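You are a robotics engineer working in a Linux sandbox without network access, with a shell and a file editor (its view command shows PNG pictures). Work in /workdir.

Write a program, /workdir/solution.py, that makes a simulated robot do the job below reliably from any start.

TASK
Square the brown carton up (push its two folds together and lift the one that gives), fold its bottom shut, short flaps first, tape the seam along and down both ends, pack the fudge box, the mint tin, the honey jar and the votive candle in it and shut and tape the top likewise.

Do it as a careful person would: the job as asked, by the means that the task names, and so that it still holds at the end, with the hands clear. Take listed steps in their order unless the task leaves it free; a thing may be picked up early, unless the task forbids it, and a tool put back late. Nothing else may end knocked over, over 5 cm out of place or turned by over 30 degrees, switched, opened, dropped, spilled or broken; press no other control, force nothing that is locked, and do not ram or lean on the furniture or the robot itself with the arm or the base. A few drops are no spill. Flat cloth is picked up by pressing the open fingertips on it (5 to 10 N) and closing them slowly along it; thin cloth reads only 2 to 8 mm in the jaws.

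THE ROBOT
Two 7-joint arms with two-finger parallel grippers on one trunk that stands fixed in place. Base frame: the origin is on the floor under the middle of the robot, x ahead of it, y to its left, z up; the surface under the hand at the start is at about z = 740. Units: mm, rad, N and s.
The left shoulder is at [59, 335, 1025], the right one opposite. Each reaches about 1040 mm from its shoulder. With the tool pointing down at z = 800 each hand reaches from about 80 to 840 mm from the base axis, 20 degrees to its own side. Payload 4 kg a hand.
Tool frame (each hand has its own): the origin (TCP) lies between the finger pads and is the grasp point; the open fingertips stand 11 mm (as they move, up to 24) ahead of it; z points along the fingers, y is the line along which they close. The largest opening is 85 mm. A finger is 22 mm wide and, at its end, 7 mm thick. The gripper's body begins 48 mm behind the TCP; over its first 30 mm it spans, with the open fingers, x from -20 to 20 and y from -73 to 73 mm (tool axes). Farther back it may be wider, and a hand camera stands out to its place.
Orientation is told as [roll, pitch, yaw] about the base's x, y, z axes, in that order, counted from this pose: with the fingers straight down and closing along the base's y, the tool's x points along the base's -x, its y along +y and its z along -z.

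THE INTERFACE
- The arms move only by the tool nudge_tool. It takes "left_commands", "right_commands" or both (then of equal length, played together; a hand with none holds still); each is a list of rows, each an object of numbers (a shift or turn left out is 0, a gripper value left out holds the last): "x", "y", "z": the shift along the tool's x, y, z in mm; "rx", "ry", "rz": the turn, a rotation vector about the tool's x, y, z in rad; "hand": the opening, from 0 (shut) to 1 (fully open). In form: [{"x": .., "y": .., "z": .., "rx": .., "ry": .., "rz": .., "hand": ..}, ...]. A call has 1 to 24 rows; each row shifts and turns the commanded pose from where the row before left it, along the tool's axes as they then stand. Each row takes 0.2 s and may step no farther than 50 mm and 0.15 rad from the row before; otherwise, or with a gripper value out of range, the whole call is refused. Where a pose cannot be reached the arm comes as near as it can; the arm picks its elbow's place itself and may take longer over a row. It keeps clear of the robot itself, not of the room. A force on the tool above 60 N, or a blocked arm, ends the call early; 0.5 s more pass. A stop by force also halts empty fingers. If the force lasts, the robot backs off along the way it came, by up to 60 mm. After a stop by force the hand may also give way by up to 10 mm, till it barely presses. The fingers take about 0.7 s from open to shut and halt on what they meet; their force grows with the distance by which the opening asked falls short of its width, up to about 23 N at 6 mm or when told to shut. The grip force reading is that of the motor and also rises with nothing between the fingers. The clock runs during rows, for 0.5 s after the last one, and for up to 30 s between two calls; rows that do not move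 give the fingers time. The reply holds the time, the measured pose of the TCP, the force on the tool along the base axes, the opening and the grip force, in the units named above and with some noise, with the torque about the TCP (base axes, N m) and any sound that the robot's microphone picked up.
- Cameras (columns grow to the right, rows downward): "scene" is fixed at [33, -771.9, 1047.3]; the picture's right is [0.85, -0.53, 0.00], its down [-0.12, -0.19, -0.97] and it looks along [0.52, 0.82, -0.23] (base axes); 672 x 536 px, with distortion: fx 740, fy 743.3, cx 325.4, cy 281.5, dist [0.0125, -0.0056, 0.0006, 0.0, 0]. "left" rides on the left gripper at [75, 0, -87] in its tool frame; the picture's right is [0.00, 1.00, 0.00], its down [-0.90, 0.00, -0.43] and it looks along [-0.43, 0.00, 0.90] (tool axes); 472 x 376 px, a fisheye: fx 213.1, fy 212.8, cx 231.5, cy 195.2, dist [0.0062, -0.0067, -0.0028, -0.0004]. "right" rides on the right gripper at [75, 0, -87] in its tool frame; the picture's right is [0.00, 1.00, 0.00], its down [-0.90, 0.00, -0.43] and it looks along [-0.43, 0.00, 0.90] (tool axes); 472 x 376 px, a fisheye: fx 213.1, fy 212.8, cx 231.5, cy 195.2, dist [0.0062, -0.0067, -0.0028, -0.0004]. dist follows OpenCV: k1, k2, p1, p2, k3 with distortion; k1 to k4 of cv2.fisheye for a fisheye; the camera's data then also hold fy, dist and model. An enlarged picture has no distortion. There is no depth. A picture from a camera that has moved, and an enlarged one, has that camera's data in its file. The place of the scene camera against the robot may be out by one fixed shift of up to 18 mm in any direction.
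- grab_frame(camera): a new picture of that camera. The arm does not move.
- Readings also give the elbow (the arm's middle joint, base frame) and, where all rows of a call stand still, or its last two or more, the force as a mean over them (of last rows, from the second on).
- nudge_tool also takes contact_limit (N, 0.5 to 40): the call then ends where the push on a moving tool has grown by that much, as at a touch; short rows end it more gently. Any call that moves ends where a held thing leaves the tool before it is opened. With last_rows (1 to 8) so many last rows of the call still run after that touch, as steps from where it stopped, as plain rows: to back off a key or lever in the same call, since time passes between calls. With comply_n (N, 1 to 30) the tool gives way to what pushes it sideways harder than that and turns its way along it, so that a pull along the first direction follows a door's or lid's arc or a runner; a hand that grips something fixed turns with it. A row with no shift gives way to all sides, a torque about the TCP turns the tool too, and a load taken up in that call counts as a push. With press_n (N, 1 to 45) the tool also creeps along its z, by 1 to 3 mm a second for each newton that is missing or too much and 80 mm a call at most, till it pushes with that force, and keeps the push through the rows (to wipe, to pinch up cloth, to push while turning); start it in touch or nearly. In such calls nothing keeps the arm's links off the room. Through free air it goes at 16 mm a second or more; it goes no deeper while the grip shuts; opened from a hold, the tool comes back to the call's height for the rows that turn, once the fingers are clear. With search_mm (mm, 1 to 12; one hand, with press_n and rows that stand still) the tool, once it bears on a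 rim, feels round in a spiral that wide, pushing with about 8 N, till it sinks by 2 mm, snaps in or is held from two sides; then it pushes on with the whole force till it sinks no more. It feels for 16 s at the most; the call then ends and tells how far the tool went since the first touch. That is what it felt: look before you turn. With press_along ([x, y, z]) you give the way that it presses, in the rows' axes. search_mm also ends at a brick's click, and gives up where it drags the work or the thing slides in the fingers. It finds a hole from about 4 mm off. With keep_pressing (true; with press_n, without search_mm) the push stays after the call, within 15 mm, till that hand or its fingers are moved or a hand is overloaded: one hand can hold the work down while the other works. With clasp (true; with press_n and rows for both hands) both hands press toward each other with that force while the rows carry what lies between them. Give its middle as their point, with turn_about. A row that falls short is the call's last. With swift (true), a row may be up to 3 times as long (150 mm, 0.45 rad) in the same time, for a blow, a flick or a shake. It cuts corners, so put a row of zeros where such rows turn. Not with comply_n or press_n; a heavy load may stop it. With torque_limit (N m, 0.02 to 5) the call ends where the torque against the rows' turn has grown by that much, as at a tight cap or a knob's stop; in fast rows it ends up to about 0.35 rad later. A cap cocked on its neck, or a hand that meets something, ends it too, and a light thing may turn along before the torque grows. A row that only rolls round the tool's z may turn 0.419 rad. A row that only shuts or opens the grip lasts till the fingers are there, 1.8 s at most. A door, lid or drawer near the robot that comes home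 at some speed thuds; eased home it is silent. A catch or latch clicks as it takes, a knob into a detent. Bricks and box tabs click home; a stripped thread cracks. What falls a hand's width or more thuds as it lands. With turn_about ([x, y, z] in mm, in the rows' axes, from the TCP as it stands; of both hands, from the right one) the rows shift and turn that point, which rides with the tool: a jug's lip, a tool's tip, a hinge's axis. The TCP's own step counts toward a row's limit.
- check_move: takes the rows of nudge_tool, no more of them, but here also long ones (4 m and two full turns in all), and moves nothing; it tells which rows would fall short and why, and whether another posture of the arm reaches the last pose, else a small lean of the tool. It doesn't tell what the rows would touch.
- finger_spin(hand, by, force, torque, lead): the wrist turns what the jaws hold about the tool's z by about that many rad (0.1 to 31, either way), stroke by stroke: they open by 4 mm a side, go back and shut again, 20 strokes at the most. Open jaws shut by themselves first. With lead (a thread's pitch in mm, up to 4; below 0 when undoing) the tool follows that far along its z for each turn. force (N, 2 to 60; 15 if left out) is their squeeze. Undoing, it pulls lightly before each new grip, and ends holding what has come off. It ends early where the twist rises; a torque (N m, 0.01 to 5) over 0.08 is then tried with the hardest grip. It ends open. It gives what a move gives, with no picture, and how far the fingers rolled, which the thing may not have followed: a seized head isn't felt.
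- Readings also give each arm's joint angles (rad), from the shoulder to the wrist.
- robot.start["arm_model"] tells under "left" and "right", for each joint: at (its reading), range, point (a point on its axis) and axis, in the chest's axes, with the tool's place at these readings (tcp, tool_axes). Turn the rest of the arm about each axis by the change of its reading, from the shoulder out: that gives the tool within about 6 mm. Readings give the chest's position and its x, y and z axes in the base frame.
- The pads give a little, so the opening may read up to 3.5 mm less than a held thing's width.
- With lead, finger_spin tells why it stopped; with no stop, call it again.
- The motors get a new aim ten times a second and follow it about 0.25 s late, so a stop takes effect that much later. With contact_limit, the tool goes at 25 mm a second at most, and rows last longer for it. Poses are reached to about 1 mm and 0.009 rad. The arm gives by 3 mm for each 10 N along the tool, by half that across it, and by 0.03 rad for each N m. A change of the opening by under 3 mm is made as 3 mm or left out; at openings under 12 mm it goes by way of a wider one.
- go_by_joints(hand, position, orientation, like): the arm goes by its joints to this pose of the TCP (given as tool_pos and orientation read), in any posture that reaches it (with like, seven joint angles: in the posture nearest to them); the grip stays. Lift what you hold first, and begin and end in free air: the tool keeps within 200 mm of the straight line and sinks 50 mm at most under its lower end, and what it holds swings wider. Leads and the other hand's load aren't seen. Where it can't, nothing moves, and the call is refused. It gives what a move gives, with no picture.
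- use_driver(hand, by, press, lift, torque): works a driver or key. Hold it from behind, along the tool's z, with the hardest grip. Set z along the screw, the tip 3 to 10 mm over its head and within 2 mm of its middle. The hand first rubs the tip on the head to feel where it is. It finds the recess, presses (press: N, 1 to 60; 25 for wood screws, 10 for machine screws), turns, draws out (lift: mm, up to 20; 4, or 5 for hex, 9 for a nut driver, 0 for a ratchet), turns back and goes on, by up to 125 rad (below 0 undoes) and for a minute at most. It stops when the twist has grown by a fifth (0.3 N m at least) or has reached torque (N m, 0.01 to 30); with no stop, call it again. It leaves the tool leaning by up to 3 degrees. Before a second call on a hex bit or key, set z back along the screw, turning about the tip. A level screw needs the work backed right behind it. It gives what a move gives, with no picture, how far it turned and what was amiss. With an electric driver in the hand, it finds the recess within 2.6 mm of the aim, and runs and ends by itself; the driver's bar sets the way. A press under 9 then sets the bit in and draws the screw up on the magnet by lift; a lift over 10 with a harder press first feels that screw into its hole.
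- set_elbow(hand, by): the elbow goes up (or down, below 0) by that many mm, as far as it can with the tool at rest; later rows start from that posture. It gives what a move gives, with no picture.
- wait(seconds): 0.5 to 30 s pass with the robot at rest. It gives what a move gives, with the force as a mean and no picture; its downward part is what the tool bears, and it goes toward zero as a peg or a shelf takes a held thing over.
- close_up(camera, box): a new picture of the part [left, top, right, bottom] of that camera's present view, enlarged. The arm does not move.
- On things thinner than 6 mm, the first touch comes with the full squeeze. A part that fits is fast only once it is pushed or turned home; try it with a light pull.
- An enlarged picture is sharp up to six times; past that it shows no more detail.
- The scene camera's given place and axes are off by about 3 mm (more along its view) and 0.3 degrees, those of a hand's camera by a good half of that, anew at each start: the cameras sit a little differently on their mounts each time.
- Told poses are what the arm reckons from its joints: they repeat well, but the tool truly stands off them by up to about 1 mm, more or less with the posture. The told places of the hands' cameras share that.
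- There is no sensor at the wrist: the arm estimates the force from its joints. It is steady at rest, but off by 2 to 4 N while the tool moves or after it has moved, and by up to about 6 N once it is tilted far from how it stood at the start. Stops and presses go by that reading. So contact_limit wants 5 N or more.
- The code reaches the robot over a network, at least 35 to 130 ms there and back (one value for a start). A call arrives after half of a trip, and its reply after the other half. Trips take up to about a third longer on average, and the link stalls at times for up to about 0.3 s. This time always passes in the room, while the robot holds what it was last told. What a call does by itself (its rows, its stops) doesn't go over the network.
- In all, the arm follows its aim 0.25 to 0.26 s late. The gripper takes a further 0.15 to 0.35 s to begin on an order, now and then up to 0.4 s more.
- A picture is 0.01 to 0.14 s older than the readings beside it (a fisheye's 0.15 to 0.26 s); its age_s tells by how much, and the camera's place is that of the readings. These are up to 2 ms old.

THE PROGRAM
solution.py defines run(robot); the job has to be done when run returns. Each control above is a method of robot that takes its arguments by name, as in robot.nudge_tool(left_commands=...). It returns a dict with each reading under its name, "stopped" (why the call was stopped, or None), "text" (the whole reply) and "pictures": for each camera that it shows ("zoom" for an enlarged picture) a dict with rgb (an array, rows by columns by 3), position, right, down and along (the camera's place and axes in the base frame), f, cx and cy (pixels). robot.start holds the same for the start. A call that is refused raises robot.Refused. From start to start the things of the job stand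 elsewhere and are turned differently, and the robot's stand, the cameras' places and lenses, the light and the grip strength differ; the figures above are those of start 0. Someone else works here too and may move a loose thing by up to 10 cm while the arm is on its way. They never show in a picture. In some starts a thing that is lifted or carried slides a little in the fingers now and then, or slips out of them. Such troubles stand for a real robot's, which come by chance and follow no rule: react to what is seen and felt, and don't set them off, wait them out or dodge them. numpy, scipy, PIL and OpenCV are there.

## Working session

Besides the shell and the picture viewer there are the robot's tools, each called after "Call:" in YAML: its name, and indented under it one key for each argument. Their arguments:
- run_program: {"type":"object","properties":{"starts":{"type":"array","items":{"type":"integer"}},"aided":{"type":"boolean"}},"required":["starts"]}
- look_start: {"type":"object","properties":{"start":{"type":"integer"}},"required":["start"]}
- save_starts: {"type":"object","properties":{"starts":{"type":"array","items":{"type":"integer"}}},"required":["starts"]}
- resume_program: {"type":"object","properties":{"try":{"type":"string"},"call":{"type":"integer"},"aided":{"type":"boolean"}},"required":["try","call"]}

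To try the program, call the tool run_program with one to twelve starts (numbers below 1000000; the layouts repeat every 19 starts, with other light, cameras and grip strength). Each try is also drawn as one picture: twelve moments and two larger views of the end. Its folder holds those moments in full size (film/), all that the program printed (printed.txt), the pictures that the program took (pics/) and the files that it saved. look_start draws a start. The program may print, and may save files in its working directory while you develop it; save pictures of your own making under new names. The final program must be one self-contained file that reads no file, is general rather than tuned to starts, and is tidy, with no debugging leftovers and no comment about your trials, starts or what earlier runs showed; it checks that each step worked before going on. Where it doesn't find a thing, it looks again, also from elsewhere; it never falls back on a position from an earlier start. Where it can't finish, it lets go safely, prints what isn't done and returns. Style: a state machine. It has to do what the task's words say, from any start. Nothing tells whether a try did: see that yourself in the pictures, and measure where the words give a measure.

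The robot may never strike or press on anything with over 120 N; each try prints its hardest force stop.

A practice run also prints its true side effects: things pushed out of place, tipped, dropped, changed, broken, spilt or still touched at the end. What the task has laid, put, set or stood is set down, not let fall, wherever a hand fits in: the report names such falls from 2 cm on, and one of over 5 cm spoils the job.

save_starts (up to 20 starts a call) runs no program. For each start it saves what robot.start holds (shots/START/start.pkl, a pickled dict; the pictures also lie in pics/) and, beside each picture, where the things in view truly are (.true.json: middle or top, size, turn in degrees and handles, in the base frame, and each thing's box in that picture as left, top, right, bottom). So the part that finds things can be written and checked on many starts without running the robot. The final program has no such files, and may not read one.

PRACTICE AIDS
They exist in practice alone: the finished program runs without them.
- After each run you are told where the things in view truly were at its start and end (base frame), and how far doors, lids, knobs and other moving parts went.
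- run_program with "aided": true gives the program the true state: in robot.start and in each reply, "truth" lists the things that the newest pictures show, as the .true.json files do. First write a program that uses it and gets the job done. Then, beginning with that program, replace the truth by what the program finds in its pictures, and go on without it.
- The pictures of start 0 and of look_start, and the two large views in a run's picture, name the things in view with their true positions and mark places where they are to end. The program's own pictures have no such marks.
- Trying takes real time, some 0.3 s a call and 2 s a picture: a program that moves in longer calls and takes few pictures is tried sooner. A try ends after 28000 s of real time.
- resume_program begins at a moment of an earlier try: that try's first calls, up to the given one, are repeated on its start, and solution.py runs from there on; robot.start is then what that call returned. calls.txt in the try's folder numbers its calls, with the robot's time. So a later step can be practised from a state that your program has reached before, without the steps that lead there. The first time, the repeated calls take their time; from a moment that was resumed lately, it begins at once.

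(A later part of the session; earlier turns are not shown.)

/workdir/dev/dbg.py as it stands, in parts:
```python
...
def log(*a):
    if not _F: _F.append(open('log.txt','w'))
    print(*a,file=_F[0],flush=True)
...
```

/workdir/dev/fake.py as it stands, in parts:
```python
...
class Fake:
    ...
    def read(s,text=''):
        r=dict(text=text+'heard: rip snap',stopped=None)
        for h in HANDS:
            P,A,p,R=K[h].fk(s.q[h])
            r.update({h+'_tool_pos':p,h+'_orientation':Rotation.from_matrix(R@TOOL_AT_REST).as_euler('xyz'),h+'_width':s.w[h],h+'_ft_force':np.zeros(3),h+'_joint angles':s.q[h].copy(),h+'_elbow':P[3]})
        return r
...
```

View /workdir/runs/080_start125/film.png

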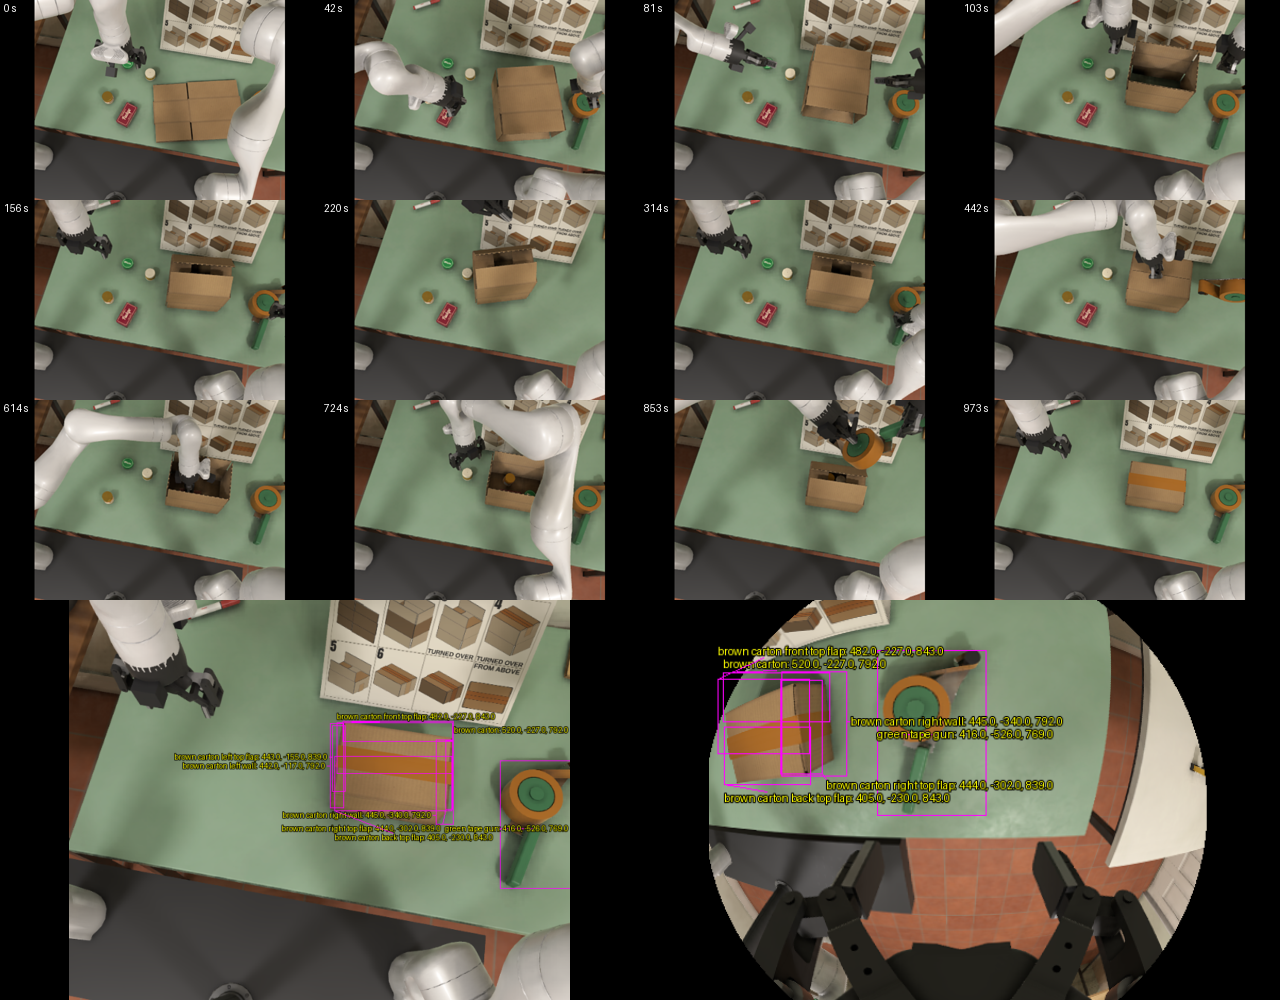

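```bash
cd /workdir/dev && L=../runs/080_start123/log.txt; grep -E "STATE tape|held_gun|lay_tape:16(1[0-9]|2[01])|TXT right hand out.*short" $L | cut -c1-190; python3 - <<'E'
import re,glob
for f in sorted(glob.glob('/workdir/runs/07[168]_start*/log.txt')+glob.glob('/workdir/runs/080_start*/log.txt')):
    L=open(f).read().split('\n')
    for i,l in enumerate(L):
        if 'short by' in l and 'lay_tape' in L[i-1]+L[i-2]: print(f.split('/')[3],(L[i-1] if 'lay_tape' in L[i-1] else L[i-2])[:30],l[60:200])
E
```

```text
STATE tape bottom call 77 carton [ 415.2 -167.     4.8] station [ 420. -170.    0.]
   fit held_gun_shape [-56.3  17.7  63.2  46.1] s0.66 d [0.5 0.8 0.5 0.1]
 #116 t235 lay_tape:1610  R F[1 -1 7] e[-1 0 3] g22 q[-0.5 -0.5 -0.8 2.0 -0.3 0.7 -0.1] E[-107 -243 1401]  
 #117 t237 lay_tape:1611  R F[1 -1 6] e[-1 0 2] g22 q[0.0 -0.3 -0.5 2.0 0.2 0.7 -0.6] E[-67 -338 1426]  
 #118 t239 lay_tape:1611  R F[0 -0 8] e[-1 0 2] g22 q[0.4 -0.3 -0.3 2.0 0.4 0.7 -0.8] E[-41 -375 1431]  
 #119 t242 lay_tape:1610  R F[1 -3 3] e[-1 0 0] g22 q[0.8 0.4 -0.8 1.5 1.1 1.6 -1.3] E[177 -225 1415]  
 #120 t243 lay_tape:1611  R F[-1 -3 0] e[-1 0 0] g22 q[0.9 0.4 -0.6 1.5 1.0 1.6 -1.3] E[154 -222 1421]  
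 #121 t246 lay_tape:1612  R F[2 -3 1] e[-1 0 1] g22 q[1.3 0.8 -0.3 1.1 1.1 1.9 -1.1] E[156 -57 1330] 
 #122 t248 lay_tape:1615  R F[1 2 3] e[-2 4 1] g23 q[1.2 0.8 -0.3 1.2 1.1 1.8 -1.2] E[160 -52 1324]  
 #123 t248 lay_tape:1616  R F[-0 2 1] e[-1 4 1] g24 q[1.2 0.8 -0.3 1.2 1.1 1.8 -1.2] E[160 -55 1327] 
 #124 t249 lay_tape:1616  R F[-0 3 1] e[-2 4 1] g24 q[1.2 0.8 -0.3 1.2 1.1 1.8 -1.2] E[160 -57 1329]  
 #125 t250 lay_tape:1616  R F[0 3 0] e[-2 4 1] g25 q[1.2 0.8 -0.3 1.2 1.1 1.8 -1.2] E[160 -58 1330] 
 #126 t252 lay_tape:1618  R F[1 4 2] e[-2 4 2] g25 q[1.2 0.8 -0.3 1.3 1.1 1.8 -1.2] E[162 -52 1324]  
 #127 t254 lay_tape:1619  R F[0 1 2] e[-1 2 1] g23 q[1.1 0.4 -0.4 1.6 1.0 1.5 -1.4] E[148 -184 1409] 
 #128 t255 lay_tape:1620  R F[1 -2 -1] e[-1 0 -0] g22 q[1.1 0.5 -0.4 1.4 1.0 1.6 -1.3] E[151 -158 1398] 
 #129 t258 lay_tape:1621  R F[0 1 1] e[-1 -0 0] g22 q[0.8 -0.5 0.6 1.7 0.3 1.0 -0.2] E[-72 -484 1393] 
STATE tape top call 350 carton [ 410.4 -168.2    1.9] station [ 420. -170.    0.]
   fit held_gun_shape [-56.5  17.7  64.2  46.4] s0.67 d [0.5 0.8 0.5 0.1]
 #391 t720 lay_tape:1610  R F[1 -4 9] e[0 1 2] g22 q[0.1 -0.2 -0.6 2.2 0.6 0.5 -1.1] E[-28 -341 1436]  
 #392 t720 lay_tape:1611  R F[1 -4 10] e[-0 1 2] g22 q[0.1 -0.2 -0.6 2.2 0.6 0.5 -1.1] E[-28 -341 1436]  
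 #393 t723 lay_tape:1610  R F[2 -4 3] e[-1 1 -1] g22 q[0.7 0.6 -0.9 1.6 1.2 1.7 -1.6] E[233 -196 1384]  
 #394 t725 lay_tape:1611  R F[2 -4 2] e[-0 0 -1] g22 q[1.0 0.4 -0.4 1.6 1.0 1.5 -1.5] E[158 -189 1409]  
 #395 t726 lay_tape:1611  R F[2 -4 2] e[0 0 -1] g22 q[1.0 0.4 -0.4 1.6 1.0 1.5 -1.5] E[158 -189 1409]  
 #396 t729 lay_tape:1612  R F[2 -3 2] e[0 0 0] g22 q[1.2 0.9 -0.3 1.1 1.1 1.8 -1.2] E[174 -29 1296] 
 #397 t731 lay_tape:1615  R F[1 2 3] e[-1 4 1] g23 q[1.2 0.9 -0.3 1.2 1.1 1.8 -1.3] E[177 -22 1286]  
 #398 t732 lay_tape:1616  R F[-0 2 3] e[-1 3 1] g24 q[1.2 0.9 -0.3 1.2 1.1 1.8 -1.3] E[178 -24 1289] 
 #399 t732 lay_tape:1616  R F[1 3 4] e[-1 5 2] g24 q[1.2 0.9 -0.3 1.2 1.1 1.8 -1.3] E[177 -27 1292]  
 #400 t734 lay_tape:1618  R F[0 3 4] e[-1 4 1] g24 q[1.2 0.9 -0.3 1.2 1.1 1.7 -1.3] E[180 -19 1282] 
 #401 t736 lay_tape:1619  R F[2 -0 4] e[0 1 2] g23 q[1.0 0.6 -0.4 1.6 1.1 1.4 -1.6] E[175 -144 1384] 
 #402 t738 lay_tape:1620  R F[2 -4 1] e[1 0 -0] g22 q[1.1 0.6 -0.4 1.5 1.0 1.5 -1.5] E[175 -125 1374] 
 #403 t741 lay_tape:1621  R F[-1 -1 2] e[-0 -0 0] g22 q[0.8 -0.6 0.5 2.0 0.4 0.9 -0.4] E[-92 -490 1383] 
071_start80  #417 t811 lay_tape:1584  R F[ m can: row 11 (row 11: the arm would meet the robot's body; short by 7.0 mm and 0.017 rad) 
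```

```bash
cd /workdir; wc -l src/*.py; grep -n "def \|^class " src/d_job.py
```

```text
  337 src/a_base.py
  318 src/b_vision.py
  254 src/c_motion.py
  926 src/d_job.py
 1835 total
13:class Job:
19:    def __init__(self, robot):
30:    def run(self):
44:    def tick(self, step):
48:    def let_go(self):
68:    def rise(self, hand):
86:    def surroundings(self, without=None):
97:    def all_but(self, thing):
101:    def parked(self, hand):
105:    def aside(self, hand):
109:    def untwist(self, hand):
122:    def look_down(self, point, distance):
134:    def overviews(self):
143:    def locate(self, form):
155:    def see_carton(self, hand, form):
166:    def at_station(self):
169:    def locate_at_station(self, form):
176:    def glance(self, form):
183:    def survey(self):
206:    def reassess(self):
223:    def choose_station(self, views):
233:        def cost(place):
234:            def gap(points, half_n=HALF_WIDTH):
244:    def fold_fingers(self, stance, lifted, backed, lift_lean=4.0, back_lean=0.0):
257:    def beside_folds(self, stance, height):
260:    def bending_fingers(self, stance, bend):
272:    def choose_stance(self):
276:        def cost(stance):
283:    def square_up(self):
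312:    def check_squeeze(self):
317:    def squeeze(self, pair_at):
323:    def carry(self, form, height, slant):
327:        def pitched(pitch, gap, share=0.0, lift=0.0):
331:        def cost(pitch):
343:    def stand_up(self):
355:        def pair_at(gap, angle=0.0, lift=0.0):
371:    def turn_over(self):
376:        def pair_at(gap, z, angle=0.0, slant=22.0):
394:    def check_open(self):
401:    def flap_finger(self, hinge, inward, axes, angle, radius, clear):
407:    def fold_short(self):
413:        def finger(side, angle, clear):
418:        def pair_at(angle, clear=0.0, lift=0.0):
431:    def fold_long(self):
437:        def finger(side, angle, clear):
442:        def pair_at(angle, clear=0.0, lift=0.0):
459:    def gun_grasp(self, swing=0.0, lift=0.0):
466:    def gun_carried(self):
469:    def swing_gun_clear(self):
474:    def over_gun(self, lift):
477:    def spot_gun(self):
492:    def seek_gun(self):
503:    def topple_gun(self):
511:        def pose(place, angle=0.0, back=0.0):
527:    def handle_grasp(self, facing):
531:        def pose(tilt, lean):
535:        def cost(angles):
539:    def high_over(self, pose, lift):
542:    def flip_gun(self):
554:    def feel_down(self, hand, waypoint, where):
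559:    def shut_on_gun(self):
567:    def take_gun(self):
579:    def tip_gun(self):
583:        def finger(droop, clear=0.0):
592:    def carry_gun(self):
598:    def return_gun(self):
618:    def roller_at(self, along, height, pitch):
624:    def measure_gun(self):
642:    def holding_flaps(self, along, height, opening):
648:    def bracing(self, height):
658:    def lay_tape(self):
663:        def roll(rows, **options):
667:        def bear(row, way, force):
718:    def tape(self):
733:    def stand_back(self):
737:    def check_tape(self):
757:    def grip_height(self, good):
761:    def leaning(self, good, camera):
765:    def pick_pose(self, good, yaw):
768:    def place_pose(self, good, lift):
776:    def room_to_pick(self, good, things, yaw):
780:    def choose_grasp(self, good):
785:        def cost(grasp):
794:    def make_way(self, hand):
800:    def approach(self, good):
819:    def pick(self, good):
841:    def drag_good(self):
846:        def pose(yaw, distance, lift):
850:        def cost(drag):
869:    def put_back(self, hand):
878:    def next_good(self):
881:    def seek_good(self):
895:    def pack(self):
920:    def finish(self):
925:def run(robot):
```

```bash
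cd /workdir; cat src/d_job.py | sed -n 1,420p
```

```text
# ---------------------------------------------------------------- the job

STEPS = ("square the carton up", "fold the bottom shut", "tape the bottom", "turn the carton over",
         *("pack the " + good.name for good in GOODS), "fold the top shut", "tape the top")
SAFE_LEVEL = TABLE + 330.0
CARRY_LIFT = 200.0
LEAST_ROOM = 6.0
DRAG = 80.0
MOST_SETBACKS = 8
GUN = "tape gun"


class Job:
    """The state machine: each state is a method that returns the name of the next one.

    After a setback the hands let go, and the job goes on with the state named in resume.
    """

    def __init__(self, robot):
        self.robot, self.hands = robot, Hands(robot)
        self.end = "bottom"
        self.done, self.resume = [], None
        self.carton = Place(450, -150)
        self.station = self.leaflet = self.lifted_from = None
        self.gun = self.gun_home = self.gun_hang = None
        self.gun_rest, self.gun_hold = "flat", MIDDLE_HOLD
        self.goods, self.missed = {}, []
        self.side = 1

    def run(self):
        state, setbacks = "survey", Counter()
        while state:
            self.resume = state
            try:
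                state = getattr(self, state)()
            except (Setback, self.robot.Refused) as setback:
                print(f"{state} ({self.end}): {setback}")
                setbacks[state, len(self.done)] += 1
                going_on = self.let_go() and setbacks[state, len(self.done)] <= MOST_SETBACKS
                state = self.resume if going_on else None
        missing = [step for step in STEPS if step not in self.done]
        print("Not done: " + ", ".join(missing) if missing else "The carton is packed and taped.")

    def tick(self, step):
        if step not in self.done:
            self.done.append(step)

    def let_go(self):
        """Lay down what the hands hold and take them clear of everything; False if that fails."""
        hands = self.hands
        try:
            hands.wait(0.5)
            first, second = HANDS[::-1] if hands.load["right"] == GUN else HANDS
            with suppress(Setback):
                self.rise(first)
            self.rise(second)
            self.rise(first)
            for hand, load in hands.load.items():
                if load == GUN:
                    self.return_gun()
                elif load:
                    self.put_back(hand)
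        except (Setback, self.robot.Refused) as setback:
            print(f"letting go: {setback}")
            return False
        return True

    def rise(self, hand):
        """Take a hand off the carton's side, or off what its fingers are round, and up."""
        hands = self.hands
        position, axes = hands.aim[hand] = hands.pose(hand)
        outside = self.carton.local(position)[:2]
        outside -= np.clip(outside, (-HALF_WIDTH, -HALF_LENGTH), (HALF_WIDTH, HALF_LENGTH))
        if hands.load[hand] == GUN:
            position = position + 25 * self.carton.t * np.sign(outside[1]) * (position[2] < SAFE_LEVEL - 100)
        elif hands.opening(hand) < 8 and norm(outside) > 1 and position[2] < TOP[self.end] + FLAP:
            position = position + 20 * unit(outside[0] * self.carton.n + outside[1] * self.carton.t)
        height = lack(position[2], TOP[self.end] + FLAP + (190 if hands.load[hand] == GUN else 70))
        try:
            hands.go(**{hand: [(position, axes), (position + Z * height, axes)]}, step=30)
        except OutOfReach:
            hands.go(**{hand: [hands.eased(hand, (position + Z * height, plumb(axes)))]}, step=30)

    # ------------------------------------------------------------ looking

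    def surroundings(self, without=None):
        """The convex parts of what stands about the carton."""
        parts = [(block(2000, 2000, 0, TABLE - 30), "table")]
        parts += leaflet_shape(*self.leaflet.values) if self.leaflet else []
        if GUN not in (without, self.hands.load["right"]):
            parts += gun_shape(self.gun_rest)(*self.gun.values)
        for good in GOODS:
            if good.name in self.goods and good != without:
                parts += good_shape(good)(*self.goods[good.name].values)
        return parts

    def all_but(self, thing):
        """The obstacles about a thing: the standing carton and all else."""
        return Obstacles(self.surroundings(thing) + open_shape(self.end)(*self.carton.values))

    def parked(self, hand):
        y = float(np.clip(self.carton.y + SIDE[hand] * 360, -620, 620))
        return vec(380, y, SAFE_LEVEL), frame(-Z, X), FULL_OPENING

    def aside(self, hand):
        """Where a hand is well away from the carton."""
        return vec(330, SIDE[hand] * 560, SAFE_LEVEL + 30), frame(-Z, X), FULL_OPENING

    def untwist(self, hand):
        """Bring an arm back to its usual posture, off to the side; a wrist turns over best when nearly straight."""
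        hands, outward, aside = self.hands, heading(SIDE[hand] * 20), self.aside(hand)[:2]
        fingers = unit(outward - 0.6 * Z)
        stretched = hands.arms[hand].shoulder + 400 * outward + 260 * Z + WRIST_BACK * fingers, frame(fingers, Z)
        for pose in (aside, stretched, aside):
            hands.go(**{hand: [pose]})
            hands.elbow_to(hand)
            with suppress(self.robot.Refused):
                hands.go_by_joints(hand, *pose)
            if pose is aside and not hands.astray(hand):
                return

    def look_down(self, point, distance):
        """A picture from over the point, with the left hand parked."""
        hands = self.hands
        poses = {"left": [self.parked("left")], "right": [hands.eased("right", above(point, distance))]}
        hands.go(**poses)
        for hand in filter(hands.astray, HANDS):
            self.untwist(hand)
            hands.go(**poses)
        views = hands.look("right")
        hands.true_up()
        return views

    def overviews(self):
        """Pairs of pictures of the whole table, from one place after another."""
        hands = self.hands
        middle = vec(np.clip(self.carton.x, 380, 520), np.clip(self.carton.y, -330, -60), TABLE)
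        for x, y in ((20, 0), (-70, -60), (80, 60), (-120, -330), (100, -300)):
            hands.both([[hands.eased(hand, above(middle + vec(x, y + offset, 0), 470))
                         for hand, offset in zip(HANDS, (380, -40))]])
            yield hands.look(*HANDS)

    def locate(self, form):
        """Find the carton in that form from above; gives the fit's further values."""
        for distance, shift in ((210, 0 * X), (300, -40 * X), (330, 50 * X - 60 * Y)):
            before = self.carton
            top = before.at(0, 0, form.level) + shift + (form.half_sizes[0] - HALF_WIDTH) * X
            result = find_carton(self.look_down(top, distance), form, before, 170)
            if result:
                self.carton = carton_place(result)
                if norm(self.carton.foot - before.foot) < 60:
                    return result.values[3:]
        raise Setback(f"the carton is not seen {form.name}")

    def see_carton(self, hand, form):
        """Find the carton with one hand alone, which may be loaded; gives the picture."""
        pose = above(self.carton.at(0, 0, form.level), 210)[:2]
        self.hands.go(**{hand: [self.hands.eased(hand, pose)]}, step=40)
        views = self.hands.look(hand)
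        result = find_carton(views, form, self.carton, 170)
        if not result:
            raise Setback(f"the carton is not seen {form.name}")
        self.carton = carton_place(result)
        return views[0]

    def at_station(self):
        return self.carton.close_to(self.station, 40, 12)

    def locate_at_station(self, form):
        """Find the standing carton, and carry it back if it has been pushed off its station."""
        self.locate(form)
        if not self.at_station():
            self.carry(form, TABLE + 90, 42)
            self.locate(form)

    def glance(self, form):
        """With both hands at the carton, see that it is still where they expect it."""
        result = settle(self.hands.look(*HANDS), form.shape, self.carton, form.extra, least=0.4)
        if not result or not self.carton.close_to(Place(*result.values[:3]), 16, 5):
            raise Setback("the carton is not where the hands expect it")
        self.hands.true_up()

    def survey(self):
        """Find everything from above and choose where the carton is to stand."""
        hands = self.hands
        views = []
        if not hands.table:
            views = [hands.view(hand, self.robot.start["pictures"][hand]) for hand in HANDS]
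            flat = find_carton(views, FLAT, self.carton, 350)
            self.carton = carton_place(flat) if flat else self.carton
        for fresh in self.overviews():
            views += fresh
            flat = find_carton(fresh[1:], FLAT, self.carton, 350)
            self.carton = carton_place(flat) if flat else self.carton
            self.gun = find_gun(fresh, self.carton, 600)[0] or self.gun
            self.leaflet = find_leaflet(views, Place(700, self.carton.y), 300)
            for good in GOODS:
                place = find_good(fresh, good, Place(470, self.carton.y + 250), 380)
                self.goods.update({good.name: place} if place else {})
            if flat and self.gun and len(self.goods) == len(GOODS):
                self.side = slot_side(fresh[1:], self.carton)
                self.station = self.choose_station(views)
                return "square_up"
        raise Setback("the carton, the tape gun or one of the goods is not found")

    def reassess(self):
        """See from several places how far the carton has been erected, and go on from there."""
        forms = {"survey": FLAT, "stand_up": TUBE, "fold_short": open_form("bottom")}
        centre = self.carton.at(0, 0, TABLE)
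        views = self.look_down(centre + 30 * X + 70 * Y, 480)
        for shift in (-70 * Y, 70 * X):
            views = views[-1:] + self.look_down(centre + shift, 480)
            fits = {}
            for state, form in forms.items():
                rough = find_carton(views, form, self.carton, 200)
                fits[state] = rough and settle(views, form.shape, carton_place(rough), form.extra)
            if any(fits.values()):
                state = max(filter(fits.get, fits), key=lambda name: fits[name].support)
                self.carton = carton_place(fits[state])
                return state
        raise Setback("the carton is neither flat nor squared up")

    def choose_station(self, views):
        """The place with the most room for the carton and the hands, well within reach."""
        grid = level_grid((450, -200), 300, 330, TABLE, 5)
        bare = np.max([view.sample("table", grid) * view.sample("seen", grid) for view in views], axis=0)
        inside = np.all(np.abs(self.carton.local(grid)[..., :2]) < (HALF_TUBE + 8, FLAT_HALF_LENGTH + 8), axis=-1)
        taken = grid[cv2.blur(np.maximum(bare, inside).astype(np.float32), (3, 3)) < 0.4]
        goods = np.array([place.foot for place in self.goods.values()])
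        gun = self.gun.world([GUN_ROLL, MIDDLE_HOLD.point, GUN_ROLLER])
        leaflet = self.leaflet.world(slab((0,), range(-210, 211, 30), (0,))) if self.leaflet else None

        def cost(place):
            def gap(points, half_n=HALF_WIDTH):
                return np.linalg.norm(lack((half_n, HALF_LENGTH), np.abs(place.local(points)[:, :2])), axis=1)
            total = ((place.x - 440) / 10) ** 2 + ((place.y + 200) / 12) ** 2
            total += 5 * (gap(taken, HALF_TUBE) < 6).sum()
            total += (lack(gap(goods), 90) ** 2).sum() / 4 + (lack(gap(gun), (115, 110, 60)) ** 2).sum() / 4
            return total + (0 if leaflet is None else lack(gap(leaflet).min(), 105) ** 2 / 6)
        return min((Place(x, y) for x in range(370, 521, 10) for y in range(-330, -99, 10)), key=cost)

    # ------------------------------------------------------------ erecting

    def fold_fingers(self, stance, lifted, backed, lift_lean=4.0, back_lean=0.0):
        """Both hands' waypoints with the fingers' inner edges at two points (along, height).

        The stance is how far beyond the folds' middle the fingers are, and how far they pitch.
        """
        carton, (offset, pitch), pair = self.carton, stance, []
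        along = carton.t * self.side
        for (v, z), lean, outward in ((lifted, lift_lean, along), (backed, back_lean, -along)):
            axes = turn(carton.n * self.side, -lean) @ turn(carton.t, pitch) @ frame(-Z, outward)
            edge = carton.at(offset, 0, TABLE + z + 5 * sin(abs(pitch))) + along * v
            pair.append(tip_at(edge + axes[:, 0] * 11, axes))
        return pair[::self.side]

    def beside_folds(self, stance, height):
        return self.fold_fingers(stance, (FLAT_HALF_LENGTH + 7, height), (-FLAT_HALF_LENGTH - 7, height))

    def bending_fingers(self, stance, bend):
        """The fingers at the folds of the carton as it opens."""
        short = bend.opened - bend.rolled
        lifted = vec(bend.hinge, BOARD) + 220 * vec(cos(bend.rolled), sin(bend.rolled))
        backed = vec(bend.hinge, BOARD) + 150 * vec(-cos(short), sin(short))
        across = unit(backed - lifted) * bend.squeeze
        lifted += across + BOARD * vec(max(sin(bend.rolled), sin(min(short, 90))), -1)
        lifted[1] = max(lifted[1], 1.5 + 11 * sin(bend.lift_lean))
        slope = max(bend.back_lean, short - 90)
        backed -= across + BOARD * vec(sin(short), cos(short)) + bend.overlap * vec(sin(slope), cos(slope))
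        return self.fold_fingers(stance, lifted, backed, bend.lift_lean, bend.back_lean)

    def choose_stance(self):
        """The stance at the flat carton's folds with room for both hands, within their reach."""
        things = Obstacles(self.surroundings())

        def cost(stance):
            pairs = [self.beside_folds(stance, 10)]
            pairs += [self.bending_fingers(stance, Bend(*row)) for row in OPENING[2::3] + EASING[-2:]]
            room = min(things.room(*pose) for pose in pairs[0])
            return lack(room, 6) + self.hands.strain(pairs) + abs(stance[0]) / 20 + abs(stance[1]) / 3
        return min(product(range(-40, 41, 10), range(-12, 13, 4)), key=cost)

    def square_up(self):
        """Push the folds together, lift the one that gives and bend the carton past square."""
        hands, fold, self.resume = self.hands, FLAT_HALF_LENGTH, "survey"
        for _ in range(4):
            stance = self.choose_stance()
            hands.both([self.beside_folds(stance, 90)])
            result = settle(hands.look(*HANDS), flat_shape, self.carton, least=0.4)
            if not result:
                raise Setback("the flat carton is not where it was")
            before, self.carton = self.carton, carton_place(result)
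            if self.carton.close_to(before, 12, 4):
                break
        hands.both([self.beside_folds(stance, z) for z in (70, 18)], step=25)
        self.glance(FLAT)
        self.resume = "reassess"
        hands.both([self.fold_fingers(stance, (fold + gap, z), (-fold - gap, 1)) for gap, z in
                    ((7, 1.5), (-4, 1.5), (-8, 16.5), (-14, 16.5))], step=5)
        self.check_squeeze()
        for rows, step in ((LIFTING, 8), (OPENING, 13)):
            hands.both([self.bending_fingers(stance, Bend(*row)) for row in rows], step=step)
        hands.wait(3)
        hands.both([self.bending_fingers(stance, Bend(*row)) for row in EASING], step=18)
        lifter, backer = HANDS[::self.side]
        along = self.carton.t * self.side
        hands.go(**{lifter: [hands.shifted(lifter, along * v + Z * z) for v, z in ((10, 0), (25, 30), (50, 240))],
                    backer: [hands.shifted(backer, -along * v + Z * z) for v, z in ((10, 0), (20, 30), (40, 130))]})
        self.carton = Place(*self.carton.at(0, 7 * self.side, 0)[:2], self.carton.yaw)
        return "stand_up"

    def check_squeeze(self):
        pushes = [SIDE[hand] * self.hands.force(hand) @ self.carton.t for hand in HANDS]
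        if min(pushes) < 1 or sum(pushes) < 7:
            raise Setback("the hands do not feel the carton between them")

    def squeeze(self, pair_at):
        """Close the clasp on the carton's end walls and check that it bears."""
        self.hands.true_up()
        self.hands.both([pair_at(4), pair_at(-6)], step=9)
        self.check_squeeze()

    def carry(self, form, height, slant):
        """Lift the carton between both hands, clasped at that height, and set it down at its station."""
        hands, start, over = self.hands, self.carton, form.level + 100 - height

        def pitched(pitch, gap, share=0.0, lift=0.0):
            place = start.towards(self.station, share)
            return clasp(place.at(0, 0, height + lift), place.t, gap, turn(place.t, pitch) @ place.n, slant)

        def cost(pitch):
            pairs = [pitched(pitch, gap, share) for gap in (25, -6) for share in (0, 1)]
            return hands.strain(pairs) + hands.strain([pitched(pitch, 45, 0, over)]) / 2 + abs(pitch) / 4
        pair_at = partial(pitched, min(range(-30, 31, 5), key=cost))
        hands.both([pair_at(45, 0, over), pair_at(25)])
        self.glance(form)
        self.squeeze(pair_at)
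        hands.both([pair_at(-6, share, 65) for share in (0, 0.5, 1)] + [pair_at(-6, 1, 10)], step=20, spin=3.5)
        hands.both([pair_at(-6, 1, -2), pair_at(8, 1, -1)], step=6)
        self.carton = self.station
        hands.both([pair_at(25, 1), pair_at(45, 1, over)])

    def stand_up(self):
        """Stand the squared carton at its station with its bottom flaps up."""
        hands, self.resume = self.hands, "reassess"
        height, _ = self.locate(TUBE)
        if height < 2 * HALF_WIDTH - 15:
            raise Setback("the carton has not stayed square")
        self.tick("square the carton up")
        if not self.carton.close_to(self.station, 25, 5):
            self.carry(TUBE, TUBE.level - 28, 55)
            self.locate(TUBE)
        start = self.carton

        def pair_at(gap, angle=0.0, lift=0.0):
            place = start.towards(self.station, angle / 90)
            rotation = turn(place.t, angle)
            centre = place.at(0, 0, TABLE + HALF_WIDTH * cos(angle) + HALF_TUBE * sin(angle) + lift)
            return clasp(centre + rotation @ (38 * Z - 32 * place.n), place.t, gap,
                         rotation @ (place.n * cos(50) + Z * sin(50)), 12)
        hands.reach(pair_at(50, 0, 120))
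        hands.both([pair_at(30)])
        self.glance(TUBE)
        self.squeeze(pair_at)
        hands.both([pair_at(-6, angle, 22) for angle in np.linspace(0, 90, 13)], step=25)
        hands.both([pair_at(-6, 90, -1), pair_at(5, 90)], step=8)
        self.carton = self.station
        hands.both([pair_at(35, 90), pair_at(60, 90, 130)], step=30)
        return "fold_short"

    def turn_over(self):
        """Turn the carton over between both hands, so that its open top is up."""
        self.locate(roof_form("bottom", 90.0))
        hands, start = self.hands, self.carton

        def pair_at(gap, z, angle=0.0, slant=22.0):
            place, pair = start.towards(self.station, angle / 180), []
            for position, axes, opening in clasp(place.at(0, 0, TABLE + z), place.t, gap, place.n, slant):
                pair.append((position, frame(axes[:, 2], turn(place.t, angle) @ place.n), opening))
            return pair
        hands.reach(pair_at(70, 220))
        hands.both([pair_at(30, 92)])
        self.glance(roof_form("bottom", 90.0))
        self.squeeze(lambda gap: pair_at(gap, 92))
        hands.both([pair_at(-6, 140), pair_at(-6, 185, 0, 0)], step=15, spin=4.6)
        hands.both([pair_at(-6, 185, angle, 0) for angle in (45, 90, 135, 180)])
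        hands.both([pair_at(-6, 130, 180), pair_at(-6, 100, 180)], step=15, spin=4.6)
        hands.both([pair_at(-6, 86, 180)], step=5)
        self.carton, self.end, self.resume = self.station, "top", "check_open"
        hands.both([pair_at(8, 88, 180), pair_at(35, 95, 180)], step=12)
        hands.both([pair_at(70, 260, 180)])
        return "check_open"

    def check_open(self):
        self.locate(open_form("top"))
        self.tick("turn the carton over")
        return "pack"

    # ------------------------------------------------------------ folding

    def flap_finger(self, hinge, inward, axes, angle, radius, clear):
        """The waypoint with a shut finger's edge on the outside of a flap that stands at the angle."""
        point = (hinge + radius * (Z * cos(angle) + inward * sin(angle))
                 + (BOARD + clear) * (Z * sin(angle) - inward * cos(angle)))
        return tip_at(point + axes[:, 0] * 10 * np.clip((80 - angle) / 12, -1, 1), axes)

    def fold_short(self):
        """Bend both short flaps far inwards, so that they spring back no higher than level."""
        hands = self.hands
        self.locate_at_station(open_form(self.end))
        carton = self.carton

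        def finger(side, angle, clear):
            hinge = carton.at(0, side * (HALF_LENGTH - BOARD), TOP[self.end] - 2 * BOARD)
            down = -Z - side * carton.t * 0.2 * min(1, angle / 60)
            return self.flap_finger(hinge, -side * carton.t, frame(down, side * carton.t), angle, 52, clear)

        def pair_at(angle, clear=0.0, lift=0.0):
            return [raised(finger(side, angle, clear), lift) for side in (1, -1)]
        hands.both([pair_at(0, 40, 70)])
```

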